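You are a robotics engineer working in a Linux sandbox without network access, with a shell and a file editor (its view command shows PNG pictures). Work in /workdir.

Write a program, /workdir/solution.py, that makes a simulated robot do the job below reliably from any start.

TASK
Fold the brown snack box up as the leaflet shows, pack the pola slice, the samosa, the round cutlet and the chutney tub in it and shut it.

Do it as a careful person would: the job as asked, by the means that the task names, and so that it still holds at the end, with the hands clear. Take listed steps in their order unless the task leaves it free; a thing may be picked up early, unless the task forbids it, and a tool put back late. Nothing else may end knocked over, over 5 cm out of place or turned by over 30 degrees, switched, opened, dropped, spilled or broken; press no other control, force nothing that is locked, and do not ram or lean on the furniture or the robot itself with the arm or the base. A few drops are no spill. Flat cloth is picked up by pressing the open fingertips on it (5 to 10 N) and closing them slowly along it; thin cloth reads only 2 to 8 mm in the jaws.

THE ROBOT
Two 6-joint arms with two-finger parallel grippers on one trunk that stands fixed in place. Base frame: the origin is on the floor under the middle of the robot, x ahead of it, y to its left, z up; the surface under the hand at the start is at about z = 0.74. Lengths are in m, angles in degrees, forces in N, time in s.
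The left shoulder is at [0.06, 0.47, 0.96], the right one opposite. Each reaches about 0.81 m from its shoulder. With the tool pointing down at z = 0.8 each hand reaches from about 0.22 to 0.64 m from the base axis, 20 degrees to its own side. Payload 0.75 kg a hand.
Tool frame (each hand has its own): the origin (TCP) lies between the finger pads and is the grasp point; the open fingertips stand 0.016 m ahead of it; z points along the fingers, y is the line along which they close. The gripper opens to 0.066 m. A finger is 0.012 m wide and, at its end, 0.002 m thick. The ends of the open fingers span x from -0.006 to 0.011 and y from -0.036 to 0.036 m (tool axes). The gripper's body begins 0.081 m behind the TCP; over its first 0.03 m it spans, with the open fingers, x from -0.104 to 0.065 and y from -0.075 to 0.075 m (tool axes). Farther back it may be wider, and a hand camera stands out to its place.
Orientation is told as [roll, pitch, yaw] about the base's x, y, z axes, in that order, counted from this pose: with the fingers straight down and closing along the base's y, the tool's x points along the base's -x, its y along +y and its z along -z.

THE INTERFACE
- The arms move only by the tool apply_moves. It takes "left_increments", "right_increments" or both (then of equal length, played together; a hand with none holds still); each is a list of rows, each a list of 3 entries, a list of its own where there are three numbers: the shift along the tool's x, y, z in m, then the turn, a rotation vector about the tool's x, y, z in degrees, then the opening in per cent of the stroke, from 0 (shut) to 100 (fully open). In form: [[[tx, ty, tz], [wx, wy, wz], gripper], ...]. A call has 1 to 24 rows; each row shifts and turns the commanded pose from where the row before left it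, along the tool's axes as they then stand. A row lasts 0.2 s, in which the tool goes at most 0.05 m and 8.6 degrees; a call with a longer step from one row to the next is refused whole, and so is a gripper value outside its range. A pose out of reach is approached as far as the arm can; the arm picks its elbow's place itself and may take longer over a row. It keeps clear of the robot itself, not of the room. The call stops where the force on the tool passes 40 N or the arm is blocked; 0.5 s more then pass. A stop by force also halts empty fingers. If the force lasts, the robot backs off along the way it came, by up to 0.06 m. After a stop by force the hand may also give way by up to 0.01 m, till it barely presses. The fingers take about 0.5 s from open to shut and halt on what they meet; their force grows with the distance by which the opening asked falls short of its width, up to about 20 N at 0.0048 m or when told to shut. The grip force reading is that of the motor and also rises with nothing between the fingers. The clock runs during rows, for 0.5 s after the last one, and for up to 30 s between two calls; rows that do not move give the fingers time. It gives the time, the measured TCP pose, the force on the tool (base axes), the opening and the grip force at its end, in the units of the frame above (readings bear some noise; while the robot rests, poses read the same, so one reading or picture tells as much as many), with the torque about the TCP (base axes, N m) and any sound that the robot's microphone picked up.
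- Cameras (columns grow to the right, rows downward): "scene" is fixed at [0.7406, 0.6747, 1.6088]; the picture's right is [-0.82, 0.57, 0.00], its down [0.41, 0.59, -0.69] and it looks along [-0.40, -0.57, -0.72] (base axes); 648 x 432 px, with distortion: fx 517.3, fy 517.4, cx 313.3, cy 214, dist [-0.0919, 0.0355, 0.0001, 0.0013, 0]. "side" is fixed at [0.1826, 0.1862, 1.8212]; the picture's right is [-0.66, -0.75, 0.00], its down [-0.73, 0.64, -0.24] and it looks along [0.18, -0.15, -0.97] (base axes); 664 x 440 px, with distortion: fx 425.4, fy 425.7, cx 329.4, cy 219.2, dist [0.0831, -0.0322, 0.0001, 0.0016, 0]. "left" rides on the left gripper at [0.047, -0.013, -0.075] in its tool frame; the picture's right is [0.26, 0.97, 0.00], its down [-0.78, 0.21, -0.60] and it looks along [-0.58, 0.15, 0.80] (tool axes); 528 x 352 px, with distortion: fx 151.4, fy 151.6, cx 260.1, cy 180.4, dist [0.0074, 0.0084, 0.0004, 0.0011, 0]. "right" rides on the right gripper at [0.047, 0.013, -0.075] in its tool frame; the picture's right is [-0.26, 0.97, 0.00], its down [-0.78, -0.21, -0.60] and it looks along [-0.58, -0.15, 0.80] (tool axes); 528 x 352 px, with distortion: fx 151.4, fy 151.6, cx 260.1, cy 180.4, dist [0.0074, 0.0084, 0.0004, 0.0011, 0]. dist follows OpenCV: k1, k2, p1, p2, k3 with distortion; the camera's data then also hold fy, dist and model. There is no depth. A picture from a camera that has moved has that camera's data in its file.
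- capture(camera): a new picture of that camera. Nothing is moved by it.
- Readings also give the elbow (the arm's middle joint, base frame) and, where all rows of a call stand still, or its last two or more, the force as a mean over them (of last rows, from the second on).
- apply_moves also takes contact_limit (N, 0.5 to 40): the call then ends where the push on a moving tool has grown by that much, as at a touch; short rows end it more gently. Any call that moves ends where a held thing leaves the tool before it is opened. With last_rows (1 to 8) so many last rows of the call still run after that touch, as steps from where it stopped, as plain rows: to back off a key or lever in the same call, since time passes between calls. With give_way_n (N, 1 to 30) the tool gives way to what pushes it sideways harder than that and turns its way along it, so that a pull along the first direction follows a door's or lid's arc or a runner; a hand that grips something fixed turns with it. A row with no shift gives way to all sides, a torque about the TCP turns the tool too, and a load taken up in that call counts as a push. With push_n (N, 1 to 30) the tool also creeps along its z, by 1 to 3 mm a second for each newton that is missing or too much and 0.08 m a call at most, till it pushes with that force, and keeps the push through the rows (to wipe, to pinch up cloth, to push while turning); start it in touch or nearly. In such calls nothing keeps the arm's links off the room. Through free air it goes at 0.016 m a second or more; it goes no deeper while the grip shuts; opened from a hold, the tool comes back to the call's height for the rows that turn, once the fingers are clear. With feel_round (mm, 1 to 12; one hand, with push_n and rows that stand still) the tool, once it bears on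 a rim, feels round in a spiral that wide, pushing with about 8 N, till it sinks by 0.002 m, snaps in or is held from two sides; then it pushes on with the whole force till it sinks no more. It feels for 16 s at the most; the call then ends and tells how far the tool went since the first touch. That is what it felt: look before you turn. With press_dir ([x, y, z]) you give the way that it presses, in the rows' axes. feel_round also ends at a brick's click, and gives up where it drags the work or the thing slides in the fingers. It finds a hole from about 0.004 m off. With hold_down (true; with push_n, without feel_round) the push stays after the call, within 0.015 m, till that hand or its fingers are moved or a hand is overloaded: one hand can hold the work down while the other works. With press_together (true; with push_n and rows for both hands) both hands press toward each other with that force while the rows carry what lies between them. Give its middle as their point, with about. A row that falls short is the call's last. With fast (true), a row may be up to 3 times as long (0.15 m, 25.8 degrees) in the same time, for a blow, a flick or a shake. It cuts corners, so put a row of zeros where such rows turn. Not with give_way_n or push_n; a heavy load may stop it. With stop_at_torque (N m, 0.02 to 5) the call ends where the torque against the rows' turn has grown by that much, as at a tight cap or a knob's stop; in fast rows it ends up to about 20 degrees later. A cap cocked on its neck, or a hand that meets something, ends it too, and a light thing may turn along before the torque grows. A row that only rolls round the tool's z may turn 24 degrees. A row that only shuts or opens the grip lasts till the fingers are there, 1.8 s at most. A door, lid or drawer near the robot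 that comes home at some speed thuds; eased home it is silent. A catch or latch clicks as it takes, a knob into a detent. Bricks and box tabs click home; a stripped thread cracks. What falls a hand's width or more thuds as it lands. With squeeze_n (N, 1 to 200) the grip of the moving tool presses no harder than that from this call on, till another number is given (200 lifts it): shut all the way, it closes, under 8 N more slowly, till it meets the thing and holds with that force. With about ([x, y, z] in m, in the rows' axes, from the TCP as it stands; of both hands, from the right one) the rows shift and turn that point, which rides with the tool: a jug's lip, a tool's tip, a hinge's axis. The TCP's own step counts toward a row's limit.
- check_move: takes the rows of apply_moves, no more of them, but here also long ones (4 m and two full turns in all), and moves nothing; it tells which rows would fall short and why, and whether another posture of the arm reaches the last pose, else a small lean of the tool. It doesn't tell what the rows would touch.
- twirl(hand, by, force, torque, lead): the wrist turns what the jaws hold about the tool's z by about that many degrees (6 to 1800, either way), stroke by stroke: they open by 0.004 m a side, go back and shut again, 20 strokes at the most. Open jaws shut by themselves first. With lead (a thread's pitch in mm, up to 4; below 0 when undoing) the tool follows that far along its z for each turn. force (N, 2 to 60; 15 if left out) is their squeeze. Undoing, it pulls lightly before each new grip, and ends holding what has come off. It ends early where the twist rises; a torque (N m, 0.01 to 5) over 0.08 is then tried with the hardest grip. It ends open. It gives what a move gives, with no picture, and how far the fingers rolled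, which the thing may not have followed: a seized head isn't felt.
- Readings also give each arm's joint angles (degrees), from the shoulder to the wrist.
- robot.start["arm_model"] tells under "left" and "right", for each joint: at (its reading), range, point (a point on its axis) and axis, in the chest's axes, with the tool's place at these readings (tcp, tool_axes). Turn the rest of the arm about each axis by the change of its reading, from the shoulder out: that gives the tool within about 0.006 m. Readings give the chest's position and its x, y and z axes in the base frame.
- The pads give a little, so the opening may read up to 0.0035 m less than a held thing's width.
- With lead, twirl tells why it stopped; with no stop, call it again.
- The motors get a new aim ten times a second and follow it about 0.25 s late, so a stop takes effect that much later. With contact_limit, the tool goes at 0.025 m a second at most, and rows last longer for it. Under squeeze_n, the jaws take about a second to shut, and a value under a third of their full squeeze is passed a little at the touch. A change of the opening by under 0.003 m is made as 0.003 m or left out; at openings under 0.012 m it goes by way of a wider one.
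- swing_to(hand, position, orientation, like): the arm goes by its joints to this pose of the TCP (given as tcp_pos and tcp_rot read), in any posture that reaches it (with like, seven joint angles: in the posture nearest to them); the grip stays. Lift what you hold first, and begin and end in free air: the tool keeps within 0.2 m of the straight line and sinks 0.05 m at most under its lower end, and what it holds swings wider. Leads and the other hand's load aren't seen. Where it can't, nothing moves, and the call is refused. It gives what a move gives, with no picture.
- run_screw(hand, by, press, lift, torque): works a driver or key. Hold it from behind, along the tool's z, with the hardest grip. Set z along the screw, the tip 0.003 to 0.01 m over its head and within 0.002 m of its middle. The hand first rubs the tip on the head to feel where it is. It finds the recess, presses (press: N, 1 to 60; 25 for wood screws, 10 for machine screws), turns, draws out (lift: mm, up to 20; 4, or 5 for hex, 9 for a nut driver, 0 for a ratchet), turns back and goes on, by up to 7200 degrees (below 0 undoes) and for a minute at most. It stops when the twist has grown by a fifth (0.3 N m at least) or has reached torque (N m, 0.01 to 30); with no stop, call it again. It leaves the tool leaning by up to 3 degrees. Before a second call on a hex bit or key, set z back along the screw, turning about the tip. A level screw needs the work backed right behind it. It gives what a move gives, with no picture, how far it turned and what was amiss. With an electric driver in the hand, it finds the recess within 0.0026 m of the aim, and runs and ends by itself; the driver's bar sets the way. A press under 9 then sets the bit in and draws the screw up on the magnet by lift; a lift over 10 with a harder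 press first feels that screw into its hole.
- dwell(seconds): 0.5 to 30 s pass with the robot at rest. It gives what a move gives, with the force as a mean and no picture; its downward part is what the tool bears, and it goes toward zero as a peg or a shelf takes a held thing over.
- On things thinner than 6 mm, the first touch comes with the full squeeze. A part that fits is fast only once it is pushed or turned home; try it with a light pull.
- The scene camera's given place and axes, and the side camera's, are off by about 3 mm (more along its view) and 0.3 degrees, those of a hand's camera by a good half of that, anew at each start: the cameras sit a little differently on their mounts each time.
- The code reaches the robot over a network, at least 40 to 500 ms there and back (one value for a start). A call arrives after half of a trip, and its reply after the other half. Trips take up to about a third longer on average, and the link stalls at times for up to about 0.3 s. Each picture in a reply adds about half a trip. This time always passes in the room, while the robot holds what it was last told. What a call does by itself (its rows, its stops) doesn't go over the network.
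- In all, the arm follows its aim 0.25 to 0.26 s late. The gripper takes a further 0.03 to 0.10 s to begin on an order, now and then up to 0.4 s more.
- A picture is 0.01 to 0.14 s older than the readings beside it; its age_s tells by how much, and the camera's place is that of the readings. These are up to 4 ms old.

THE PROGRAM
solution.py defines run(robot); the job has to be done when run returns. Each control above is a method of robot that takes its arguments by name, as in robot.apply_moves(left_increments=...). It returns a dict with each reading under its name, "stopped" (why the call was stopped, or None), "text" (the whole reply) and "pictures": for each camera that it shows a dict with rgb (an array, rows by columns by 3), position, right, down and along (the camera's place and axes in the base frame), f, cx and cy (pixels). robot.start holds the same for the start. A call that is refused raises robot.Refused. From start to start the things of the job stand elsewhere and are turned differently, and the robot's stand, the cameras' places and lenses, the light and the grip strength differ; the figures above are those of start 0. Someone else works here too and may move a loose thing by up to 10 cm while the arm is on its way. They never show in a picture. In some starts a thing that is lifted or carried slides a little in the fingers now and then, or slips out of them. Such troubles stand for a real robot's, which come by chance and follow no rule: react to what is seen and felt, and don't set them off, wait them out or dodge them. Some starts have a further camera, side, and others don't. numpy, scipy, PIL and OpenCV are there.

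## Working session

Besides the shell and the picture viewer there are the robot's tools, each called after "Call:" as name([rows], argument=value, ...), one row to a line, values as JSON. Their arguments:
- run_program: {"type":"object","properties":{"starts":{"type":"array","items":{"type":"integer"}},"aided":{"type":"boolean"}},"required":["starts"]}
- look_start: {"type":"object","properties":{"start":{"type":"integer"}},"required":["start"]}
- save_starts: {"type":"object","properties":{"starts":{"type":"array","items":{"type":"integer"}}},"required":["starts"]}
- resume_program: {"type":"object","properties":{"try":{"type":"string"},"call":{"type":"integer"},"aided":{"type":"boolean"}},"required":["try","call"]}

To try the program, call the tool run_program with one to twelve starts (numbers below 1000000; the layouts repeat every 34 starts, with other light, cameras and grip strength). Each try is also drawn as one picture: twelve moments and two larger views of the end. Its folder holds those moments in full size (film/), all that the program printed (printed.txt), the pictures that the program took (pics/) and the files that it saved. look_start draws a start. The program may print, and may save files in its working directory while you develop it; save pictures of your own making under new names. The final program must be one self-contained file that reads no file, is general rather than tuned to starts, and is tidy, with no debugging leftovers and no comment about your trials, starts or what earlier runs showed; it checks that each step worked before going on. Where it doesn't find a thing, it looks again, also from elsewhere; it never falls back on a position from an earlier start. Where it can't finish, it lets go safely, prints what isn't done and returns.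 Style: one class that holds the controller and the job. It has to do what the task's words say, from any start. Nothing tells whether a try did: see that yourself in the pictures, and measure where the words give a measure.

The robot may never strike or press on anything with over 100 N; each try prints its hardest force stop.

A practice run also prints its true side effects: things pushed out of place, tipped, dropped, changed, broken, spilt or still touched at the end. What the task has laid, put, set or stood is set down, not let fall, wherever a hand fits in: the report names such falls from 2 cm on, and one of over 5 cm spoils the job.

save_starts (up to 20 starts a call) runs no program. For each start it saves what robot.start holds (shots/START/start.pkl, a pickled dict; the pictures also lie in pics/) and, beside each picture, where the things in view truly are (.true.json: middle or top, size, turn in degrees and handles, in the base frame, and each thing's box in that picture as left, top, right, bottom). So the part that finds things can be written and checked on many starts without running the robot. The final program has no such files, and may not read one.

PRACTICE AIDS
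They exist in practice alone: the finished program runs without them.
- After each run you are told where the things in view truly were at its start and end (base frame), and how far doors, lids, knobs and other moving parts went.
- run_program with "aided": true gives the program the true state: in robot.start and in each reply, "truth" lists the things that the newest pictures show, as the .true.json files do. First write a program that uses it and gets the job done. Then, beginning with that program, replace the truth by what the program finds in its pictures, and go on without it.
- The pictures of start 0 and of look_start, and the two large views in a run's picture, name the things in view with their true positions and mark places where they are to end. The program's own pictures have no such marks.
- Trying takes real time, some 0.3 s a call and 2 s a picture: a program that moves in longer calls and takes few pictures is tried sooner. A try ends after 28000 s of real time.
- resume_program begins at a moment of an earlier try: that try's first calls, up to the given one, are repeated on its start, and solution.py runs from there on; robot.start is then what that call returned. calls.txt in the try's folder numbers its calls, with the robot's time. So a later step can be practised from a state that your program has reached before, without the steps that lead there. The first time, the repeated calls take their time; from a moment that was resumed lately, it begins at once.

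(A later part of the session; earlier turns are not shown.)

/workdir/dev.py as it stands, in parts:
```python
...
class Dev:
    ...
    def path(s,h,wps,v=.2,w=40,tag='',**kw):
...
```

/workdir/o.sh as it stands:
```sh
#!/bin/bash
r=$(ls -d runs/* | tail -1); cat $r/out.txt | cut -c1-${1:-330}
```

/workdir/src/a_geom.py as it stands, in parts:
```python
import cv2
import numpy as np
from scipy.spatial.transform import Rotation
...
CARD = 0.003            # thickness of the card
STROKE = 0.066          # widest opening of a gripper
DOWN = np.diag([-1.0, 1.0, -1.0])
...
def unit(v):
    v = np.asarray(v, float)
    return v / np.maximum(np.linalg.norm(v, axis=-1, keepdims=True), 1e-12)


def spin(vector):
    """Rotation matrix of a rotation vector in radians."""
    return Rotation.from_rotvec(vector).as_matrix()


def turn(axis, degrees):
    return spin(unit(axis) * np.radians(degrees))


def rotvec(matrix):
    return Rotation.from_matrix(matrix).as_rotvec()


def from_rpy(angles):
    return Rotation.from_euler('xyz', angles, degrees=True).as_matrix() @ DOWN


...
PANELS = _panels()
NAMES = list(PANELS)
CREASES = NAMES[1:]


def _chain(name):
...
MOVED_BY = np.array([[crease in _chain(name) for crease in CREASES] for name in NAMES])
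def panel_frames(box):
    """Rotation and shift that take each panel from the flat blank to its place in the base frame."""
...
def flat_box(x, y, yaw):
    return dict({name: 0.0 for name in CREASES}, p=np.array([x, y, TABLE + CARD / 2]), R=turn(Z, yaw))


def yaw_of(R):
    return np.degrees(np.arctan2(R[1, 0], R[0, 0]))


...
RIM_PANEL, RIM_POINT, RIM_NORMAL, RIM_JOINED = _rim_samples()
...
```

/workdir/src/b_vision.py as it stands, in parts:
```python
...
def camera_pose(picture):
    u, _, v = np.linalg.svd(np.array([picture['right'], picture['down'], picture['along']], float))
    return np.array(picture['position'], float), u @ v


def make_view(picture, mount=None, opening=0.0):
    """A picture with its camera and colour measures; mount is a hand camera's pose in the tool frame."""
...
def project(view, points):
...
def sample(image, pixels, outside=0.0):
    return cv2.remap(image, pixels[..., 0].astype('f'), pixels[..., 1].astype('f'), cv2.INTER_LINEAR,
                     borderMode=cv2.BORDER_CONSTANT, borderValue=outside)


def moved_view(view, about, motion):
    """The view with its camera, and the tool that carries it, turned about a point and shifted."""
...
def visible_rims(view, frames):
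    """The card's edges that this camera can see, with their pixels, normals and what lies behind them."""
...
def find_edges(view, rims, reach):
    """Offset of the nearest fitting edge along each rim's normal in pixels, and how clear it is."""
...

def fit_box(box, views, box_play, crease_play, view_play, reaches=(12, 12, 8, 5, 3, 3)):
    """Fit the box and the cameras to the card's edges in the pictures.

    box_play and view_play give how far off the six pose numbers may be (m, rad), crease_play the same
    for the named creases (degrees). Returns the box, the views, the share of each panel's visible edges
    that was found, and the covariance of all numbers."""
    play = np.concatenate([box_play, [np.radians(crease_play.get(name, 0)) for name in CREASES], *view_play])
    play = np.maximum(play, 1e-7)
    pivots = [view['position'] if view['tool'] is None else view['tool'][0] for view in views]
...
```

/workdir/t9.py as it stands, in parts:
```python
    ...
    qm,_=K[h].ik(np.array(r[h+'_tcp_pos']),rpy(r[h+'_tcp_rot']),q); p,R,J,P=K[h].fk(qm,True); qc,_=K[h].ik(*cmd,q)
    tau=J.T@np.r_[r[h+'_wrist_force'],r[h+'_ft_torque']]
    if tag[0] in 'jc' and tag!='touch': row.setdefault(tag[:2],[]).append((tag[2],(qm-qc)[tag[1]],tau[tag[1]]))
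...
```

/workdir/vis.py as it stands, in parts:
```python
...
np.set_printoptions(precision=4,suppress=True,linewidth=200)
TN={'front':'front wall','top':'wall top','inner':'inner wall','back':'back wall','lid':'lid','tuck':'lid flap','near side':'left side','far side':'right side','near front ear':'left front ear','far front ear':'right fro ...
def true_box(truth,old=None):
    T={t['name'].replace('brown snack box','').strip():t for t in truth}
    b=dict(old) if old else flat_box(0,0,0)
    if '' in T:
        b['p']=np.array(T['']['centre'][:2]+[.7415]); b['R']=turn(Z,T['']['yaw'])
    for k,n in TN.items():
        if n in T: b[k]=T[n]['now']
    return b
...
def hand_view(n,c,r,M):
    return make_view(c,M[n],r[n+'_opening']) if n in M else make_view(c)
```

```bash
cd /workdir; python3 - <<'E'
s=open('src/b_vision.py').read()
a=s.index('def fit_box'); 
s=s[:a]+'''def fit_box(box, views, prior, reaches):
    """Fit the box and the cameras to the card's edges in the pictures.

    prior is the covariance of the box's pose, its creases and each camera's pose (m, rad). Returns the
    change of these numbers, their new covariance, and each panel's found and visible length of edge."""
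    play = np.linalg.cholesky(prior + 1e-12 * np.eye(len(prior)))
    pivots = [view['position'] if view['tool'] is None else view['tool'][0] for view in views]
    state, scaled = np.zeros(len(play)), np.zeros(len(play))
    for reach in reaches:
        fitted = moved_box(box, state)
        frames = panel_frames(fitted)
        axes = np.array([frames[name][0] @ PANELS[name]['axis'] for name in CREASES])
        hinges = np.array([frames[name][0] @ PANELS[name]['crease'] + frames[name][1] for name in CREASES])
        rows, offsets, weights, counted, panels = [np.zeros((0, len(play)))], [[]], [[]], [[]], [np.zeros(0, int)]
        for i, view in enumerate(views):
            own = slice(BOX_SIZE + 6 * i, BOX_SIZE + 6 * i + 6)
            view = moved_view(view, pivots[i], state[own])
            rims = visible_rims(view, frames)
            if not len(rims['index']):
                continue
            offset, clear = find_edges(view, rims, reach)
            point, panel = rims['point'], RIM_PANEL[rims['index']]
            pull = np.stack([np.sum((project(view, point + 1e-4 * axis)[0] - rims['pixel']) * rims['normal'], 1)
                             for axis in (X, Y, Z)], 1) / 1e-4
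            row = np.zeros((len(point), len(play)))
            row[:, :3], row[:, 3:6] = pull, np.cross(point - fitted['p'], pull)
            row[:, 6:BOX_SIZE] = np.sum(np.cross(axes, point[:, None] - hinges) * pull[:, None], 2) * MOVED_BY[panel]
            row[:, own] = -np.c_[pull, np.cross(point - pivots[i], pull)]
            noise = np.hypot(0.5, 0.0004 * np.linalg.norm(pull, axis=1))
            rows.append(row / noise[:, None])
            offsets.append(offset / noise)
            weights.append(clear * rims['weight'] / 4)
            spot = rims['pixel'][:, None]
            open_view = (sample(view['hidden'], spot, 1.0) == 0) & (sample(view['warm'], spot) > 0.25)
            counted.append(open_view[:, 0] * rims['weight'] / 4)
            panels.append(panel)
        rows, offsets, weights, counted, panels = map(np.concatenate, (rows, offsets, weights, counted, panels))
        rows, change = rows @ play, np.zeros(len(play))
        for width in np.geomspace(max(2.0, 1.2 * reach), max(1.5, 0.4 * reach), 5):
            trust = weights / (1 + ((offsets - rows @ change) / width) ** 2) ** 2
            normal = (rows.T * trust) @ rows + np.eye(len(play))
            change = np.linalg.solve(normal, (rows.T * trust) @ offsets - scaled)
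        scaled += change
        state = play @ scaled
    found = np.minimum(weights, counted) * (abs(offsets - rows @ change) < 2.5)
    support = {name: (4 * found[panels == i].sum(), 4 * counted[panels == i].sum()) for i, name in enumerate(NAMES)}
    return state, play @ np.linalg.solve(normal, play.T), support


'''
open('src/b_vision.py','w').write(s)
s=open('src/a_geom.py').read()
s=s.replace("import cv2\n","from types import SimpleNamespace\n\nimport cv2\n")
s=s.replace("CREASES = NAMES[1:]\n","CREASES = NAMES[1:]\nBOX_SIZE = 6 + len(CREASES)\n")
s=s.replace('''def yaw_of(R):''','''def moved_box(box, change):
    moved = dict(box, p=box['p'] + change[:3], R=spin(change[3:6]) @ box['R'])
    moved.update({name: box[name] + np.degrees(angle) for name, angle in zip(CREASES, change[6:])})
    return moved


def yaw_of(R):''')
open('src/a_geom.py','w').write(s)
E
cat > src/c_arm.py <<'E'
# ---------------------------------------------------------------- arms

HANDS = ('left', 'right')
JOINTS = [0, 1, 3, 4, 5, 6]
STIFFNESS = np.array([60.0, 280, 220, 42, 100, 10])             # N m per radian
LAG = np.radians([0.22, 0.72, 0.45, 0.2, 0.2, 0.36])            # by which friction keeps a joint behind
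ARM_DOUBT = np.r_[[0.02, 0.02, 0.02, 0.04, 0.04, 0.04], [0.004] * 3, [0.012] * 3, [0.0018] * 3, [0.003] * 3]


def make_arm(start, hand):
    """An arm's model, and its state: what was commanded, aimed at and read."""
    model, chest = start['arm_model'][hand], np.array(start['chest position'])
    u, _, v = np.linalg.svd(np.array(model['tool_axes']).T)
    position, R = np.array(start[hand + '_tcp_pos']), from_rpy(start[hand + '_tcp_rot'])
    camera, axes = camera_pose(start['pictures'][hand])
    return SimpleNamespace(
        at=np.radians(model['at'])[JOINTS], limits=np.radians(model['range'])[JOINTS],
        points=np.array(model['point'])[JOINTS] + chest, axes=unit(np.array(model['axis'])[JOINTS]),
        tcp=np.array(model['tcp']) + chest, R=u @ v, mount=(R.T @ (camera - position), axes @ R),
        error=np.zeros(len(ARM_DOUBT)), command=(position, R), q=np.radians(start[hand + '_joint angles'])[JOINTS],
        aim=None, heading=np.zeros(6), trim=np.zeros(6), load=np.zeros(6), opening=STROKE)


def forward(arm, q):
    """Tool position and rotation, Jacobian and joint places of the arm as its motors tell it."""
    R, t, axes, points = np.eye(3), np.zeros(3), [], []
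    for axis, point, step in zip(arm.axes, arm.points, spin(arm.axes * (q - arm.at)[:, None])):
        axes.append(R @ axis)
        points.append(R @ point + t)
        R, t = R @ step, t + R @ (point - step @ point)
    p, axes, points = R @ arm.tcp + t, np.array(axes), np.array(points)
    return p, R @ arm.R, np.vstack([np.cross(axes, p - points).T, axes.T]), points


def inverse(arm, p, R, q):
    """Joint angles near q for a pose as the motors tell it, and by how much they miss it."""
    for _ in range(40):
        here, facing, J, _ = forward(arm, q)
        miss = np.r_[p - here, 0.2 * rotvec(R @ facing.T)]
        if np.linalg.norm(miss) < 2e-5:
            break
        J[3:] *= 0.2
        step = J.T @ np.linalg.solve(J @ J.T + 1e-5 * np.eye(6), miss)
        q = np.clip(q + step * min(1, 0.4 / abs(step).max()), *arm.limits.T)
    return q, np.linalg.norm(miss)


def true_pose(arm, q):
    """Where the tool really is at these joint readings."""
    p, R, _, _ = forward(arm, q + arm.error[:6])
    lean = spin(arm.error[9:12])
    return arm.points[1] + arm.error[6:9] + lean @ (p - arm.points[1]), lean @ R


def joints_for(arm, p, R, q):
    """The joint readings near q at which the tool really is at this pose, and by how much they miss it."""
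    lean = spin(arm.error[9:12])
    q, miss = inverse(arm, arm.points[1] + lean.T @ (p - arm.points[1] - arm.error[6:9]), lean.T @ R, q + arm.error[:6])
    return q - arm.error[:6], miss


def give(arm, q, load):
    """How far the joints yield to their own weight and to a force and torque that the tool exerts."""
    _, R, J, points = forward(arm, q)
    centres = np.array([(points[1] + points[2]) / 2, (points[2] + points[3]) / 2, points[4],
                        points[4] + R @ [-0.02, 0, 0.11]])
    weights = np.outer([0.45, 0.4, 0.25, 0.42], -9.8 * Z)
    sag = [np.cross(centres[first:] - points[j], weights[first:]).sum(0) @ J[3:, j]
           for j, first in enumerate((0, 0, 1, 2, 3, 3))]
    return (sag - J.T @ load) / STIFFNESS


def cross_matrix(v):
    return np.cross(np.eye(3), v)


E
cat > src/d_control.py <<'E'
# ---------------------------------------------------------------- the job

class Failure(Exception):
    """A step that could not be done."""


class BoxPacker:
    PARTS = dict(left=slice(BOX_SIZE, BOX_SIZE + 18), right=slice(BOX_SIZE + 18, BOX_SIZE + 36),
                 scene=slice(BOX_SIZE + 36, BOX_SIZE + 42), side=slice(BOX_SIZE + 42, BOX_SIZE + 48))

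    def __init__(self, robot):
        self.robot = robot
        self.arms = {hand: make_arm(robot.start, hand) for hand in HANDS}
        self.fixed = {name: np.zeros(6) for name in ('scene', 'side') if name in robot.start['pictures']}
        self.doubt = np.diag(np.r_[np.zeros(BOX_SIZE), ARM_DOUBT, ARM_DOUBT, ([0.004] * 3 + [0.005] * 3) * 2] ** 2)
        self.box = None
        self.note(robot.start)
        for arm in self.arms.values():
            arm.aim = arm.q

    # ------------------------------------------------------------ moving

    def note(self, reply):
        self.reading = reply
        for hand, arm in self.arms.items():
            arm.q, _ = inverse(arm, np.array(reply[hand + '_tcp_pos']), from_rpy(reply[hand + '_tcp_rot']),
                               np.radians(reply[hand + '_joint angles'])[JOINTS])

    def pose(self, hand):
        """Where the tool is."""
        return true_pose(self.arms[hand], self.arms[hand].q)

    def aimed(self, hand):
        """Where the tool was last sent."""
        return true_pose(self.arms[hand], self.arms[hand].aim)

    def sync(self, hand):
        """Make the robot's commanded pose known again; the hand must be in free air."""
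        arm = self.arms[hand]
        p, R, _, _ = forward(arm, arm.q - give(arm, arm.q, np.zeros(6)))
        angles = Rotation.from_matrix(R @ DOWN).as_euler('xyz', degrees=True)
        self.note(self.robot.swing_to(hand=hand, position=p.tolist(), orientation=angles.tolist(),
                                      like=self.reading[hand + '_joint angles']))
        arm.command, arm.aim, arm.heading, arm.trim, arm.load = (p, R), arm.q, np.zeros(6), np.zeros(6), np.zeros(6)

    def rows_to(self, hand, q, opening, load):
        """Rows that bring the joints to q, with their friction and their give made up for."""
        arm = self.arms[hand]
        arm.heading = np.clip(arm.heading + (q - arm.aim) / np.radians(0.06), -1, 1)
        arm.aim, arm.opening, arm.load = q, opening, load
        p, R, _, _ = forward(arm, q - give(arm, q, load) + LAG * arm.heading + arm.trim)
        here, facing = arm.command
        twist = rotvec(facing.T @ R)
        count = int(max(np.linalg.norm(p - here) / 0.048, np.degrees(np.linalg.norm(twist)) / 8.4)) + 1
        arm.command = p, R
        return [[((facing @ spin(twist * i / count)).T @ (p - here) / count).tolist(),
                 np.degrees(twist / count).tolist(), float(np.clip(100 * opening / STROKE, 0, 100))]
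                for i in range(count)]

    def play(self, rows, **options):
        """Send rows of one or both hands; returns whether they all ran."""
        length = max(map(len, rows.values()))
        rows = {hand: own + [[[0, 0, 0], [0, 0, 0], own[-1][2]]] * (length - len(own)) for hand, own in rows.items()}
        for first in range(0, length, 24):
            self.note(self.robot.apply_moves(**{hand + '_increments': own[first:first + 24]
                                                for hand, own in rows.items()}, **options))
            if self.reading['stopped'] or 'out of reach' in self.reading['text']:
                for hand in rows:
                    arm = self.arms[hand]
                    arm.command = forward(arm, arm.q)[:2]
                    arm.aim, arm.heading, arm.trim, arm.load = arm.q, np.zeros(6), np.zeros(6), np.zeros(6)
                return False
        return True

    def path_rows(self, hand, stops, speed=0.15, rate=35):
        """Rows along straight lines through stops: dicts of p, R, opening and load, each kept if left out."""
        arm, rows = self.arms[hand], []
        for stop in stops:
            (here, facing), load = self.aimed(hand), arm.load
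            p, R = stop.get('p', here), stop.get('R', facing)
            twist = rotvec(R @ facing.T)
            count = int(max(np.linalg.norm(p - here) / speed, np.degrees(np.linalg.norm(twist)) / rate) / 0.2) + 1
            count = max(count, stop.get('rows', 1))
            for t in np.arange(1, count + 1) / count:
                q, miss = joints_for(arm, here + t * (p - here), spin(t * twist) @ facing, arm.aim)
                if miss > 0.004:
                    raise Failure(f'the {hand} arm cannot reach {np.round(p, 3)}')
                rows += self.rows_to(hand, q, stop.get('opening', arm.opening),
                                     load + t * (stop.get('load', load) - load))
        return rows

    def follow(self, hand, stops, speed=0.15, rate=35, **options):
        return self.play({hand: self.path_rows(hand, stops, speed, rate)}, **options)

    def move(self, hand, speed=0.15, rate=35, **stop):
        return self.follow(hand, [stop], speed, rate)

    def settle(self, hand, within=0.0012, tries=4):
        """In free air, work off what the joints still miss of their aim."""
        arm = self.arms[hand]
        for _ in range(tries):
            miss = arm.aim - arm.q
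            if np.linalg.norm(self.pose(hand)[0] - self.aimed(hand)[0]) < within and abs(miss).max() < 0.008:
                break
            off = abs(miss) > np.radians(0.06)
            onward = off & (miss * arm.heading > 0)
            arm.trim = arm.trim + miss * np.where(onward, 1, 0.3 * off)
            arm.heading = np.where(off & ~onward, np.sign(miss), arm.heading)
            self.play({hand: self.rows_to(hand, arm.aim, arm.opening, arm.load)})

    # ------------------------------------------------------------ looking

    def view(self, camera, picture=None):
        """A picture from where its camera is believed to be, and how that place follows from the errors."""
        picture = picture or self.robot.capture(camera=camera)['pictures'][camera]
        follows = np.zeros((6, len(self.doubt)))
        if camera in self.fixed:
            view = make_view(picture)
            follows[:, self.PARTS[camera]] = np.eye(6)
            return dict(moved_view(view, view['position'], self.fixed[camera]), follows=follows)
        arm = self.arms[camera]
        view = make_view(picture, arm.mount, self.reading[camera + '_opening'])
        q, _ = inverse(arm, *view['tool'], arm.q)
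        p, R = true_pose(arm, q)
        lever = R @ (arm.mount[0] + arm.error[12:15])
        stand, mount = np.eye(6), np.kron(np.eye(2), R)
        stand[:3, 3:], mount[:3, 3:] = -cross_matrix(p - arm.points[1]), cross_matrix(lever) @ R
        follows[:, self.PARTS[camera]] = np.hstack([forward(arm, q + arm.error[:6])[2], stand, mount])
        return dict(view, position=p + lever, axes=arm.mount[1] @ (R @ spin(arm.error[15:])).T, tool=(p, R),
                    follows=follows)

    def fit(self, views, box, shift, twist, creases, reaches):
        """One fit of the box, from a guess that may be off by shift (m), twist and creases (degrees)."""
        loose = np.r_[shift, shift, 0, 0, 0, np.radians([twist] + [creases.get(name, 0) for name in CREASES])]
        doubt = self.doubt + np.diag(np.r_[loose, np.zeros(len(self.doubt) - BOX_SIZE)] ** 2)
        follows = np.vstack([np.eye(BOX_SIZE, len(doubt))] + [view['follows'] for view in views])
        jitter = np.concatenate([[1e-6] * BOX_SIZE] + [[0.0002] * 3 + [0.0003] * 3 if view['tool'] is None
                                                       else [0.0007] * 3 + [0.003] * 3 for view in views])
        prior = follows @ doubt @ follows.T + np.diag(jitter ** 2)
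        state, posterior, support = fit_box(box, views, prior, reaches)
        gain = np.linalg.solve(prior, follows @ doubt).T
        change = gain @ state
        found, visible = np.sum(list(support.values()), 0)
        return SimpleNamespace(box=moved_box(box, change), change=change, support=support, views=views, state=state,
                               doubt=doubt - gain @ (prior - posterior) @ gain.T, found=found,
                               share=found / max(visible, 1))

    def accept(self, fit):
        self.box, self.doubt = fit.box, (fit.doubt + fit.doubt.T) / 2
        for hand, arm in self.arms.items():
            arm.error = arm.error + fit.change[self.PARTS[hand]]
        for name in self.fixed:
            self.fixed[name] = self.fixed[name] + fit.change[self.PARTS[name]]

    def at(self, *point):
        """A point of the box's frame (m, z from the table) in the base frame."""
        return self.box['p'] + self.box['R'] @ (np.array(point) - CARD / 2 * Z)

E
cat > lab.py <<'E'
import os,sys,pickle,glob
exec(''.join(open(f).read() for f in sorted(glob.glob('/workdir/src/[a-y]_*.py'))))
np.set_printoptions(precision=4,suppress=True,linewidth=220)
TN={'front':'front wall','top':'wall top','inner':'inner wall','back':'back wall','lid':'lid','tuck':'lid flap','near side':'left side','far side':'right side','near front ear':'left front ear','far front ear':'right front ear','near back ear':'left back ear','far back ear':'right back ear','near wing':'left lid wing','far wing':'right lid wing'}
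def short(k): return ''.join(w[0] for w in k.split()) if ' ' in k else k
def draw(view,box,scale=1):
    im=cv2.resize(view['rgb'].clip(0,255).astype('u1')[...,::-1],None,fx=scale,fy=scale,interpolation=cv2.INTER_CUBIC)
    r=visible_rims(view,panel_frames(box))
    if len(r['index']):
        off,cl=find_edges(view,r,3)
        for p,b,o,c in zip(r['pixel'],r['bare'],off,cl):
            col=((0,255,0) if b else (255,255,0)) if c>.3 and abs(o)<1.6 else (0,0,255)
            cv2.circle(im,tuple(np.round(((p+.5)*scale-.5)*16).astype(int)),int(14*scale**.5),col,-1,cv2.LINE_AA,4)
    cs,_=cv2.findContours(cv2.resize(view['hidden'],None,fx=scale,fy=scale).astype('u1'),0,2); cv2.drawContours(im,cs,-1,(255,0,255),1)
    return im
class Spy:
    def __init__(s,robot):
        s.r=robot; s.start=robot.start; s.Refused=robot.Refused; s.T={}; s.n=0; s.up(robot.start); s.log=[]
    def up(s,r):
        for t in r.get('truth') or []: s.T[t['name'].replace('brown snack box','').strip()]=t
    def __getattr__(s,k):
        def f(**kw):
            r=getattr(s.r,k)(**kw); s.up(r); s.n+=1
            if r.get('stopped') or 'out of reach' in r['text']: print('   !!',s.n,k,r.get('stopped'),[l for l in r['text'].split('\n') if 'reach' in l])
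            snd=[l for l in r['text'].split('\n') if 'sound' in l or 'heard' in l or 'click' in l or 'thud' in l]
            if snd: print('   ~~',s.n,snd)
            return r
        return f
class Lab(BoxPacker):
    def __init__(s,robot):
        sys.stdout=open('out.txt','w',buffering=1); s.spy=Spy(robot); s.k=0; super().__init__(s.spy)
    def tbox(s,box=None):
        T=s.spy.T; b=dict(box or s.box or flat_box(0,0,0))
        if '' in T: b['p']=np.array(T['']['centre'][:2]+[.7415]); b['R']=turn(Z,T['']['yaw'])
        for k,n in TN.items():
            if n in T: b[k]=T[n]['now']
        return b
    def ang(s):
        T=s.spy.T
        if '' not in T: return ''
        b=T['']; return f"T{b['centre']} {b['yaw']} {b['tilt']} "+' '.join(f"{short(k)}={T[n]['now']}" for k,n in TN.items() if n in T and abs(T[n]['now'])>.4)
    def show(s,h,tag=''):
        r=s.reading; p,R=s.pose(h); a,A=s.aimed(h); Rb=s.box['R']
        print(f"{s.spy.n:3d} {tag} {h[0]}",np.round(Rb.T@(p-s.at(0,0,0))*1e3,1),'e',np.round(Rb.T@(p-a)*1e3,1),np.round(np.degrees(Rb.T@rotvec(R@A.T)),1),'F',np.round(Rb.T@r[h+'_wrist_force'],1),'o',round(r[h+'_opening']*1e3,1),r[h+'_grasp_force'],s.ang())
    def accept(s,fit):
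        super().accept(fit); b=s.box; t=s.tbox()
        print(f"{s.spy.n:3d} fit{s.k} {fit.found:.0f} {fit.share:.2f} d",np.round((b['p']-t['p'])*1e3,1)[:2],round(yaw_of(b['R'])-yaw_of(t['R']),1),' '.join(f"{short(k)}={b[k]:.0f}/{t[k]:.0f}" for k in CREASES if abs(b[k])+abs(t[k])>2),'cam',[np.round(fit.state[BOX_SIZE+6*i:][:3]*1e3,1).tolist() for i,v in enumerate(fit.views) if v['tool']])
        for i,v in enumerate(fit.views):
            v=moved_view(v,v['position'] if v['tool'] is None else v['tool'][0],fit.state[BOX_SIZE+6*i:][:6])
            cv2.imwrite(f'fit{s.k:03d}_{i}.jpg',draw(v,b,1.5))
        s.k+=1
    def tlook(s,cams,shift=.003,twist=1,creases={},reaches=(8,5,3,3),truth=True):
        views=[s.view(c) for c in cams]; b=s.box
        if truth:
            t=s.tbox(); b=dict(b,**{k:t[k] for k in CREASES})
            if np.linalg.norm(t['p']-b['p'])>.012 or abs(yaw_of(t['R'])-yaw_of(b['R']))>2: b=t; shift=.01; twist=3
        s.accept(s.fit(views,b,shift,twist,creases,reaches))
    def dump(s):
        pickle.dump({k:v for k,v in s.__dict__.items() if k not in('robot','spy','reading')},open(f'state{s.spy.n}.pkl','wb')); print('dump',s.spy.n)
    def load(s,run,n):
        s.__dict__.update(pickle.load(open(f'/workdir/runs/{run}/state{n}.pkl','rb'))); s.note(s.spy.start); s.spy.n=n
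E
cat runs/009_start6/calls.txt | head -5
```

```text
1 1.1 s swing_to
2 3.2 s swing_to
3 5.9 s dwell
4 8.6 s dwell
5 9.6 s apply_moves
```

```bash
cd /workdir; cat > ex.py <<'E'
from lab import *
WIDE=(25,25,25,16,16,12,8,5,3,3)
def yawR(a): return turn(Z,a)@DOWN
def calib(s,h='left',poses=((0,0,.14,-50,0,0),(0,-.03,.11,-120,20,0),(0.02,0.03,.12,10,0,-20),(0,0,.1,-90,0,25))):
    for i,(x,y,z,a,tx,ty) in enumerate(poses):
        s.move(h,p=s.at(x,y,z),R=spin(np.radians([tx,ty,0]))@yawR(a),opening=STROKE)
        v=[s.view(h)]
        if i==0:
            pic=s.robot.capture(camera=h)['pictures'][h]
            f=s.fit([s.view(h,pic)],s.box,0,0,{},WIDE); d=s.doubt; s.accept(f); s.doubt=d; v=[s.view(h,pic)]
            s.arms[h].aim=s.arms[h].aim
        s.accept(s.fit(v,s.box,0,0,{},(12,8,5,3,3))); s.show(h,'cal')
    print('err',s.arms[h].error)
def begin(s):
    s.box=s.tbox(); s.sync('left'); s.sync('right')
    s.move('right',p=np.array([.3,-.42,1.05]),R=yawR(0)); s.move('left',p=np.array([.3,.42,1.05]),R=yawR(0))
    s.tlook(list(s.fixed),.01,3)
def pinch(s,h,name,along,length,flip=1,top=50,press=10,squeeze=5,w0=.064):
    P=PANELS[name]; Rb=s.box['R']; u=Rb@P['out']; ax=Rb@P['axis']
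    hinge=s.at(*(P['crease']+along*P['axis']+CARD/2*Z))
    I=hinge+u*(length+.005-w0)+CARD/2*Z
    def stop(phi,w,I,lift=0):
        d=turn(ax,phi)@u; z=turn(ax,phi)@-Z; y=d*flip; R=np.array([np.cross(y,z),y,z]).T
        return dict(p=I+d*w/2-R@[.003,0,.016]+lift*Z,R=R)
    def ld(st,pt,n): F=-n*Z; return np.r_[F,np.cross(pt-st['p'],F)]
    s.move(h,**stop(-3,w0,I,.05),opening=w0); s.move(h,**stop(-3,w0,I,.008)); s.settle(h); s.show(h,'hover')
    s.tlook([h]); hinge=s.at(*(P['crease']+along*P['axis']+CARD/2*Z)); I=hinge+u*(length+.005-w0)+CARD/2*Z
    s.move(h,**stop(-3,w0,I,.005)); s.settle(h); s.show(h,'hover')
    st=stop(-3,w0,I); s.follow(h,[st,dict(load=ld(st,I+u*.025,press),rows=3)],speed=.03); s.show(h,'press')
    s.follow(h,[dict(opening=0,rows=5)],squeeze_n=squeeze); s.show(h,'shut')
    w=s.reading[h+'_opening']; a=w-length
    I=hinge-u*a+CARD/2*Z
    for th in range(5,top+1,5):
        E=hinge+turn(ax,th)@(u*length-CARD/2*Z); v=E-I; phi=np.degrees(np.arctan2(v[2],v@u)); w=np.linalg.norm(v)
        st=stop(phi,w,I); s.follow(h,[dict(st,load=ld(st,I,press))],speed=.03,rate=15); s.show(h,f'th{th} {w*1e3:.1f}')
        if th%25==0: s.spy.capture(camera='scene'); s.spy.capture(camera=h)
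    s.follow(h,[dict(opening=STROKE,rows=3)],squeeze_n=200); s.show(h,'open')
    s.follow(h,[dict(load=np.zeros(6)),dict(p=s.aimed(h)[0]-s.aimed(h)[1][:,2]*.06)],speed=.05); s.show(h,'up')
    for i in range(2): s.note(s.spy.dwell(seconds=3)); s.show(h,'dwell')
E
cat > solution.py <<'E'
import sys; sys.path.insert(0,'/workdir')
from ex import *
def run(robot):
    s=Lab(robot); begin(s); calib(s); s.move('left',p=s.at(0,0,.12),R=yawR(-90)); s.dump()
    pinch(s,'left','far side',0,.0475,1)
    s.move('left',p=s.at(0,0,.12),R=yawR(-90)); s.dump()
    pinch(s,'left','near side',0,.0475,-1)
E
```

```text
(no output)
```

Call:
run_program(starts=[3], aided=true)

```text
start 3: the program ran to its end; ended at 99 s after 68 calls; force stops 0; side effects: snack box is still touched; snack box left side is still touched; picture: runs/010_start3/film.png
truly, at the start (base frame, m): brown snack box middle [0.351, 0.113, 0.741], turned 0.0 degrees; pola slice middle [0.344, -0.199, 0.761], turned 71.0 degrees; brown snack box inside top [0.351, 0.115, 0.743], turned 0.0 degrees; samosa middle [0.422, -0.225, 0.759], turned 71.0 degrees; round cutlet middle [0.502, -0.253, 0.759], turned -109.0 degrees; chutney tub middle [0.58, -0.28, 0.761], turned 71.0 degrees; brown snack box front wall middle [0.35, -0.012, 0.741], turned to -0.0 degrees (shut 90.0, open 0.0); brown snack box wall top middle [0.35, -0.04, 0.741], turned to -0.0 degrees (shut 90.0, open 0.0); brown snack box left side middle [0.23, 0.114, 0.741], turned to 0.0 degrees (shut 90.0, open 0.0); brown snack box right side middle [0.471, 0.113, 0.741], turned to 0.0 degrees (shut 90.0, open 0.0); brown snack box inner wall middle [0.35, -0.067, 0.741], turned to 0.0 degrees (shut 90.0, open 0.0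); brown snack box left front ear middle [0.23, -0.013, 0.741], turned to -0.0 degrees (shut 90.0, open 0.0); brown snack box right front ear middle [0.471, -0.015, 0.741], turned to -0.0 degrees (shut 90.0, open 0.0); brown snack box back wall middle [0.351, 0.239, 0.741], turned to -0.0 degrees (shut 90.0, open 0.0); small white board middle [0.462, -0.239, 0.745], turned 71.0 degrees; brown snack box left back ear middle [0.231, 0.239, 0.741], turned to 0.0 degrees (shut 90.0, open 0.0)
truly, at the end (base frame, m): brown snack box middle [0.401, 0.109, 0.762], turned 0.0 degrees; pola slice middle [0.344, -0.199, 0.761], turned 71.0 degrees; brown snack box inside top [0.401, 0.111, 0.763], turned 0.0 degrees; samosa middle [0.422, -0.225, 0.759], turned 71.0 degrees; round cutlet middle [0.502, -0.253, 0.759], turned -109.0 degrees; chutney tub middle [0.58, -0.28, 0.761], turned 71.0 degrees; brown snack box left side middle [0.281, 0.109, 0.778], turned to 0.5 degrees (shut 90.0, open 0.0); brown snack box left back ear middle [0.281, 0.234, 0.776], turned to 0.6 degrees (shut 90.0, open 0.0); brown snack box left front ear middle [0.282, -0.019, 0.78], turned to 0.6 degrees (shut 90.0, open 0.0); brown snack box back wall middle [0.4, 0.235, 0.76], turned to 0.2 degrees (shut 90.0, open 0.0); brown snack box front wall middle [0.401, -0.017, 0.764], turned to 0.5 degrees (shut 90.0, open 0.0); brown snack box wall top middle [0.401, -0.044, 0.765], turned to -0.0 degrees (shut 90.0, open 0.0); brown snack box inner wall middle [0.402, -0.071, 0.766], turned to -0.0 degrees (shut 90.0, open 0.0); brown snack box right side middle [0.52, 0.109, 0.746], turned to 0.2 degrees (shut 90.0, open 0.0); brown snack box left lid wing middle [0.29, 0.358, 0.773], turned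 to 0.0 degrees (shut 90.0, open 0.0); brown snack box right back ear middle [0.52, 0.234, 0.744], turned to 0.8 degrees (shut 90.0, open 0.0)
truly, parts that move: brown snack box front wall turns from 90 (shut) to 0 (open) degrees: -0 at the start, -0 to 0.5 on the way, 0.5 at the end; brown snack box wall top turns from 90 (shut) to 0 (open) degrees: -0 at the start, -0 to -0 on the way, -0 at the end; brown snack box left side turns from 90 (shut) to 0 (open) degrees: 0 at the start, 0 to 0.6 on the way, 0.5 at the end; brown snack box right side turns from 90 (shut) to 0 (open) degrees: 0 at the start, 0 to 0.2 on the way, 0.2 at the end; brown snack box inner wall turns from 90 (shut) to 0 (open) degrees: 0 at the start, 0 to 0 on the way, -0 at the end; brown snack box left front ear turns from 90 (shut) to 0 (open) degrees: -0 at the start, -0 to 0.6 on the way, 0.6 at the end; brown snack box right front ear turns from 90 (shut) to 0 (open) degrees: -0 at the start, -0 to 0.2 on the way, 0.2 at the end; brown snack box back wall turns from 90 (shut) to 0 (open) degrees: -0 at the start, -0 to 0.3 on the way, 0.2 at the end
```

```bash
cd /workdir; ./o.sh 200
```

```text
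  6 fit0 312 0.82 d [1.2 3.1] -0.2  cam []
  9 fit1 104 0.67 d [3.3 2.7] -0.3  cam [[1.1, -6.5, -0.4]]
  9 fit2 104 0.67 d [3.6 2.6] -0.3  cam [[-0.3, -0.0, -0.4]]
  9 cal l [ -3.6  -7.2 139.1] e [-2.4 -1.  -0.7] [0.  0.4 0. ] F [-3.1  4.1  0. ] o 66.0 0.2 T[0.351, 0.113, 0.741] 0.0 0 
 11 fit3 128 0.61 d [4.2 3.5] -0.3  cam [[1.1, 0.2, -0.6]]
 11 cal l [  0.4 -30.  108. ] e [ 0.2 -0.3 -1.2] [ 0.2  0.3 -0.4] F [-2.2  3.6  0.6] o 66.0 0.1 T[0.351, 0.113, 0.741] 0.0 0 
 13 fit4 108 0.79 d [4.2 3.3] -0.3  cam [[0.5, -0.8, 0.4]]
 13 cal l [ 19.5  29.3 120.1] e [-0.8 -0.5 -0.1] [-0.1 -0.1 -0.3] F [ 2.8 -3.  -1.5] o 66.0 0.0 T[0.351, 0.113, 0.741] 0.0 0 
 15 fit5 79 0.58 d [4.5 3. ] -0.3  cam [[-0.0, -0.0, -1.2]]
 15 cal l [-0.8 -0.4 98.6] e [-0.2 -0.8 -0.8] [-0.1  0.1 -0.2] F [-4.7  3.6  0.3] o 66.0 0.0 T[0.351, 0.113, 0.741] 0.0 0 
err [ 0.0051  0.001  -0.0025 -0.0207 -0.04    0.0324 -0.0037 -0.0003  0.0001  0.0053 -0.0026 -0.0018 -0.      0.0003 -0.0001 -0.0014 -0.0024 -0.0002]
dump 16
 18 hover l [117.7  -3.4  25.1] e [-0.1 -0.4 -0.2] [-0.2  0.1  0. ] F [-0.1 -0.7  0.8] o 66.0 0.0 T[0.351, 0.113, 0.741] 0.0 0 
 19 fit6 78 0.68 d [5.2 3.9] -0.2  cam [[-0.3, -0.2, -0.6]]
 23 hover l [118.   -2.5  22.6] e [0.2 0.6 0.3] [0.1 0.1 0.2] F [ 6.  -5.1 -2.8] o 66.0 0.1 T[0.351, 0.113, 0.741] 0.0 0 
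 24 press l [117.4  -2.7  17.8] e [-0.4  0.4  0.5] [ 0.1 -0.1  0.3] F [-1.8  1.7 12. ] o 65.6 0.0 T[0.351, 0.113, 0.741] 0.0 0 
 25 shut l [118.3  -2.9  17.7] e [0.5 0.2 0.4] [ 0.  -0.3  0.3] F [ 3.7 -3.  12.9] o 61.1 3.0 T[0.352, 0.113, 0.741] 0.0 0 
 26 th5 61.1 l [110.3  -2.9  19.6] e [-2.8  0.1  0. ] [ 0.3 -0.3  0. ] F [ 0.7 -0.1  1.7] o 44.3 0.4 T[0.353, 0.113, 0.741] 0.0 0 
 27 th10 60.9 l [107.1  -3.3  19.8] e [-4.7 -0.3 -1.8] [ 0.3  0.2 -0.2] F [ 3.  -2.2  5.6] o 24.4 0.5 T[0.357, 0.112, 0.741] 0.0 0 
 28 th15 60.6 l [104.9  -2.4  19.2] e [-5.4  0.7 -4.3] [ 0.5  0.4 -0.2] F [ 1.6 -1.7 -0.1] o 0.0 15.3 T[0.362, 0.111, 0.741] 1.0 0 
 29 th20 60.2 l [104.1  -1.7  18.9] e [-4.7  1.3 -6.3] [0.4 0.6 0.2] F [ 3.4 -4.1  0.5] o 0.0 15.4 T[0.362, 0.111, 0.741] 1.0 0 
 30 th25 59.8 l [102.1  -0.5  18.6] e [-4.9  2.5 -8.3] [0.6 0.9 0.3] F [ 4.3 -3.7 -0.2] o 0.0 15.0 T[0.362, 0.112, 0.741] 1.0 0 
 33 th30 59.3 l [99.5  0.9 18.3] e [ -5.4   3.9 -10.2] [0.4 1.1 0.4] F [ 3.4 -3.8 -0.8] o 0.0 15.3 T[0.361, 0.113, 0.741] 1.0 0 
 34 th35 58.7 l [97.3  2.4 18.2] e [ -5.6   5.4 -11.6] [0.8 1.3 0.4] F [ 3.6 -5.1 -2. ] o 0.0 15.6 T[0.361, 0.113, 0.741] 1.0 0 
 35 th40 58.1 l [93.6  2.2 17.6] e [ -7.1   5.2 -13.3] [0.8 1.5 0.6] F [ 3.5 -3.1 -2.7] o 0.0 15.1 T[0.361, 0.113, 0.741] 1.0 0 
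 36 th45 57.4 l [90.9  2.1 19.1] e [ -7.5   5.1 -12.8] [0.5 1.6 0.7] F [ 3.2 -2.5 -2.4] o 0.0 15.3 T[0.361, 0.113, 0.741] 1.0 0 
 37 th50 56.6 l [88.   1.3 20.3] e [ -8.    4.3 -12.5] [0.3 1.7 0.8] F [ 3.5 -2.8 -2.5] o 0.0 15.3 T[0.361, 0.113, 0.741] 1.0 0 
 40 open l [100.7   2.1  36.4] e [4.7 5.1 3.6] [-0.7 -0.1  1.1] F [3.3 0.9 9.6] o 64.7 0.2 T[0.353, 0.113, 0.741] 0.0 0 
 41 up l [58.5 -3.3 83. ] e [-1.4 -0.4  2.2] [-0.4 -0.1  0.1] F [ 2.8 -3.7 -2.7] o 66.0 0.0 T[0.352, 0.113, 0.741] 0.0 0 
 42 dwell l [58.  -2.8 83.3] e [-2.   0.1  2.5] [-0.4 -0.1  0.1] F [ 2.7 -2.3 -2.9] o 66.0 0.1 T[0.352, 0.113, 0.741] 0.0 0 
 43 dwell l [57.8 -2.7 83.5] e [-2.2  0.2  2.7] [-0.4 -0.1  0.1] F [ 1.6 -2.8 -2. ] o 66.0 0.1 T[0.352, 0.113, 0.741] 0.0 0 
dump 44
   !! 46 apply_moves None ["left hand out of reach, approached as far as the arm can: row 2 (row 2: the arm would meet the robot's body; short by 0.02 m and 0.0 degrees)"]
 46 hover l [-115.3   -4.    45.9] e [0. 0. 0.] [0. 0. 0.] F [2.2 0.3 3.3] o 65.5 0.1 T[0.352, 0.113, 0.741] 0.0 0 
 47 fit7 99 0.77 d [4.5 4.3] 0.2  cam [[-0.1, -0.1, 0.2]]
   !! 48 apply_moves None ["left hand out of reach, approached as far as the arm can: row 1 (row 1: the arm would meet the robot's body; short by 0.023 m and 1.0 degrees)"]
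 48 hover l [-115.8   -3.4   45. ] e [0. 0. 0.] [0. 0. 0.] F [0.9 0.1 3.1] o 65.6 0.0 T[0.352, 0.113, 0.741] 0.0 0 
   !! 49 apply_moves None ["left hand out of reach, approached as far as the arm can: row 2 (row 2: the arm would meet the robot's body; short by 0.005 m and 0.0 degrees)"]
 49 press l [-115.7   -2.6   44.1] e [0. 0. 0.] [0. 0. 0.] F [1.4 1.3 4.4] o 65.6 0.2 T[0.352, 0.113, 0.741] 0.0 0 
 50 shut l [-117.7   -4.5   43.3] e [-2.  -1.8 -0.8] [-0.3 -0.1  0.1] F [ 0.1 -1.1 -1.2] o 44.6 0.0 T[0.352, 0.113, 0.741] 0.0 0 
 51 th5 44.6 l [-123.3   -2.    19.1] e [-2.   0.8 -0.5] [ 0.  -0.1  0.1] F [-1.2  4.2 10.5] o 17.4 0.1 T[0.351, 0.113, 0.741] 0.0 0 
 52 th10 44.5 l [-121.5   -1.4   19. ] e [-1.9  1.5 -2.6] [ 0.  -0.2 -0. ] F [-1.1  3.   3.6] o 0.0 0.4 T[0.345, 0.112, 0.742] 0.0 0 
 53 th15 44.4 l [-121.2   -1.3   18.9] e [-3.5  1.5 -4.4] [ 0.4 -0.1 -0.2] F [-2.1  2.7  1.4] o 0.0 0.3 T[0.344, 0.112, 0.741] 0.0 0 
 54 th20 44.3 l [-120.2   -0.9   19. ] e [-4.5  1.9 -6. ] [ 0.3 -0.3 -0.5] F [-2.4  2.9  1.6] o 0.0 0.1 T[0.344, 0.112, 0.742] 0.0 0 
 55 th25 44.3 l [-117.    -0.6   21.9] e [-3.4  2.3 -4.4] [ 0.1 -0.4 -0.4] F [-2.2  1.9  2. ] o 0.0 0.1 T[0.344, 0.112, 0.742] 0.0 0 
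 58 th30 44.3 l [-113.9   -0.5   22.3] e [-2.6  2.4 -5.2] [-0.  -0.3 -0.8] F [-1.9  2.9  1.3] o 0.0 0.1 T[0.344, 0.112, 0.742] 0.0 0 
 59 th35 44.3 l [-112.5   -0.5   23.9] e [-3.5  2.4 -4.7] [ 0.3 -0.7 -0.6] F [-3.1  2.5  1.4] o 0.0 0.0 T[0.344, 0.112, 0.742] 0.0 0 
 60 th40 44.3 l [-109.9   -0.3   23.8] e [-3.3  2.6 -5.5] [ 0.1 -0.9 -0.9] F [-3.7  3.6  1.4] o 0.0 0.0 T[0.344, 0.112, 0.742] 0.0 0 
 61 th45 44.4 l [-105.9   -0.4   24.9] e [-1.8  2.6 -5. ] [ 0.  -1.  -0.9] F [-2.5  3.2  1.9] o 0.0 0.1 T[0.344, 0.112, 0.742] 0.0 0 
 62 th50 44.5 l [-103.7   -1.2   24.7] e [-2.   1.8 -5.6] [-0.1 -1.1 -0.6] F [-2.9  2.9  1.8] o 0.0 0.0 T[0.344, 0.112, 0.742] 0.0 0 
 65 open l [-107.7   -3.9   37.7] e [-6.1 -0.9  7.4] [-0.3  0.7 -0.8] F [-3.5  3.2 19.4] o 62.9 0.0 T[0.349, 0.11, 0.741] 0.0 0 front=0.5 ns=0.6 nfe=0.6 nbe=0.5
 66 up l [-57.7  -4.9  71.6] e [-1.9 -1.5  2.5] [-0.5 -0.2 -0.1] F [-5.1  3.8  1.2] o 65.6 0.4 T[0.4, 0.109, 0.762] 0.0 8 front=0.5 ns=0.6 nfe=0.6 nbe=0.6 fbe=0.8
 67 dwell l [-57.3  -5.   71.6] e [-1.5 -1.6  2.5] [-0.5 -0.3 -0. ] F [-4.1  2.6 -0.2] o 65.6 0.5 T[0.401, 0.109, 0.762] 0.0 8 front=0.5 ns=0.5 nfe=0.6 nbe=0.6 fbe=0.8
 68 dwell l [-56.8  -5.3  71.6] e [-1.  -2.   2.5] [-0.5 -0.3 -0. ] F [-2.9  1.9 -0.2] o 65.6 0.3 T[0.401, 0.109, 0.762] 0.0 8 front=0.5 ns=0.5 nfe=0.6 nbe=0.6 fbe=0.8
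```

```bash
cd /workdir; python3 - <<'E'
s=open('ex.py').read()
s=s.replace("top=50,press=10,squeeze=5,w0=.064","top=50,press=14,squeeze=8,w0=.066").replace("length+.005-w0","length+.004-w0")
s=s.replace("load=ld(st,I+u*.025,press),rows=3)],speed=.03); s.show(h,'press')","load=ld(st,I+u*.033,6),rows=3)],speed=.03); s.show(h,'press')\n    s.follow(h,[dict(opening=w0-.008,rows=3)]); s.show(h,'close'); s.follow(h,[dict(load=ld(st,I+u*.012,press),rows=2)]); s.show(h,'press')")
open('ex.py','w').write(s)
E
cat > solution.py <<'E'
import sys; sys.path.insert(0,'/workdir')
from ex import *
def run(robot):
    s=Lab(robot); s.load('010_start3',16)
    pinch(s,'left','far side',0,.0475,1)
E
```

```text
(no output)
```

Call:
resume_program(try="010_start3", call=16, aided=true)

```text
start 3: the program crashed; ended at 26 s after 0 calls; force stops 0; side effects: none; picture: runs/011_start3/film.png
truly, at the start (base frame, m): brown snack box middle [0.351, 0.113, 0.741], turned 0.0 degrees; pola slice middle [0.344, -0.199, 0.761], turned 71.0 degrees; brown snack box inside top [0.351, 0.115, 0.743], turned 0.0 degrees; samosa middle [0.422, -0.225, 0.759], turned 71.0 degrees; round cutlet middle [0.502, -0.253, 0.759], turned -109.0 degrees; chutney tub middle [0.58, -0.28, 0.761], turned 71.0 degrees; brown snack box front wall middle [0.35, -0.012, 0.741], turned to -0.0 degrees (shut 90.0, open 0.0); brown snack box wall top middle [0.35, -0.04, 0.741], turned to -0.0 degrees (shut 90.0, open 0.0); brown snack box left side middle [0.23, 0.114, 0.741], turned to 0.0 degrees (shut 90.0, open 0.0); brown snack box right side middle [0.471, 0.113, 0.741], turned to 0.0 degrees (shut 90.0, open 0.0); brown snack box inner wall middle [0.35, -0.067, 0.741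], turned to 0.0 degrees (shut 90.0, open 0.0); brown snack box left front ear middle [0.23, -0.013, 0.741], turned to -0.0 degrees (shut 90.0, open 0.0); brown snack box right front ear middle [0.471, -0.015, 0.741], turned to -0.0 degrees (shut 90.0, open 0.0); brown snack box back wall middle [0.351, 0.239, 0.741], turned to -0.0 degrees (shut 90.0, open 0.0); small white board middle [0.462, -0.239, 0.745], turned 71.0 degrees; brown snack box left back ear middle [0.231, 0.239, 0.741], turned to 0.0 degrees (shut 90.0, open 0.0)
truly, at the end (base frame, m): brown snack box middle [0.351, 0.113, 0.741], turned 0.0 degrees; pola slice middle [0.344, -0.199, 0.761], turned 71.0 degrees; brown snack box inside top [0.351, 0.115, 0.743], turned 0.0 degrees; samosa middle [0.422, -0.225, 0.759], turned 71.0 degrees; round cutlet middle [0.502, -0.253, 0.759], turned -109.0 degrees; chutney tub middle [0.58, -0.28, 0.761], turned 71.0 degrees; brown snack box left side middle [0.23, 0.114, 0.741], turned to 0.0 degrees (shut 90.0, open 0.0); brown snack box right side middle [0.471, 0.113, 0.741], turned to 0.0 degrees (shut 90.0, open 0.0); brown snack box front wall middle [0.35, -0.012, 0.741], turned to -0.0 degrees (shut 90.0, open 0.0); brown snack box back wall middle [0.351, 0.239, 0.741], turned to -0.0 degrees (shut 90.0, open 0.0); brown snack box wall top middle [0.35, -0.04, 0.741], turned to -0.0 degrees (shut 90.0, open 0.0); brown snack box left back ear middle [0.231, 0.239, 0.741], turned to 0.0 degrees (shut 90.0, open 0.0); brown snack box right back ear middle [0.472, 0.238, 0.741], turned to 0.0 degrees (shut 90.0, open 0.0); brown snack box left front ear middle [0.23, -0.013, 0.741], turned to -0.0 degrees (shut 90.0, open 0.0); brown snack box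 right front ear middle [0.471, -0.015, 0.741], turned to -0.0 degrees (shut 90.0, open 0.0); brown snack box inner wall middle [0.35, -0.067, 0.741], turned to 0.0 degrees (shut 90.0, open 0.0)
truly, parts that move: brown snack box front wall turns from 90 (shut) to 0 (open) degrees: -0 at the start, -0 to -0 on the way, -0 at the end; brown snack box wall top turns from 90 (shut) to 0 (open) degrees: -0 at the start, -0 to -0 on the way, -0 at the end; brown snack box left side turns from 90 (shut) to 0 (open) degrees: 0 at the start, 0 to 0 on the way, 0 at the end; brown snack box right side turns from 90 (shut) to 0 (open) degrees: 0 at the start, 0 to 0 on the way, 0 at the end; brown snack box inner wall turns from 90 (shut) to 0 (open) degrees: 0 at the start, 0 to 0 on the way, 0 at the end; brown snack box left front ear turns from 90 (shut) to 0 (open) degrees: -0 at the start, -0 to -0 on the way, -0 at the end; brown snack box right front ear turns from 90 (shut) to 0 (open) degrees: -0 at the start, -0 to -0 on the way, -0 at the end; brown snack box back wall turns from 90 (shut) to 0 (open) degrees: -0 at the start, -0 to -0 on the way, -0 at the end
Traceback (most recent call last):
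  File "solution.py", line 4, in run
    s=Lab(robot); s.load('010_start3',16)
  File "/workdir/lab.py", line 31, in __init__
    sys.stdout=open('out.txt','w',buffering=1); s.spy=Spy(robot); s.k=0; super().__init__(s.spy)
                                                                         ~~~~~~~~~~~~~~~~^^^^^^^
  File "<string>", line 470, in __init__
  File "<string>", line 396, in make_arm
KeyError: 'left'
```

```bash
cd /workdir; ./o.sh 200
```

```text
(no output)
```

```bash
cd /workdir; python3 - <<'E'
s=open('lab.py').read()
s=s.replace("def __init__(s,robot):\n        sys.stdout=open('out.txt','w',buffering=1); s.spy=Spy(robot); s.k=0; super().__init__(s.spy)",
"def __init__(s,robot,run=None,n=0):\n        sys.stdout=open('out.txt','w',buffering=1); s.spy=s.robot=Spy(robot); s.k=0\n        if run: s.load(run,n)\n        else: super().__init__(s.spy)")
s=s.replace("pickle.dump({k:v for k,v in s.__dict__.items() if k not in('robot','spy','reading')}","pickle.dump(dict({k:v for k,v in s.__dict__.items() if k not in('robot','spy','reading')},TT=s.spy.T)")
s=s.replace("s.note(s.spy.start); s.spy.n=n","s.spy.T=s.TT; s.spy.up(s.spy.start); s.note(s.spy.start); s.spy.n=n")
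open('lab.py','w').write(s)
import pickle,sys
d=pickle.load(open('runs/010_start3/state16.pkl','rb')); d['TT']={}; pickle.dump(d,open('runs/010_start3/state16.pkl','wb'))
E
cat > solution.py <<'E'
import sys; sys.path.insert(0,'/workdir')
from ex import *
def run(robot):
    s=Lab(robot,'010_start3',16)
    pinch(s,'left','far side',0,.0475,1)
E
```

```text
(no output)
```

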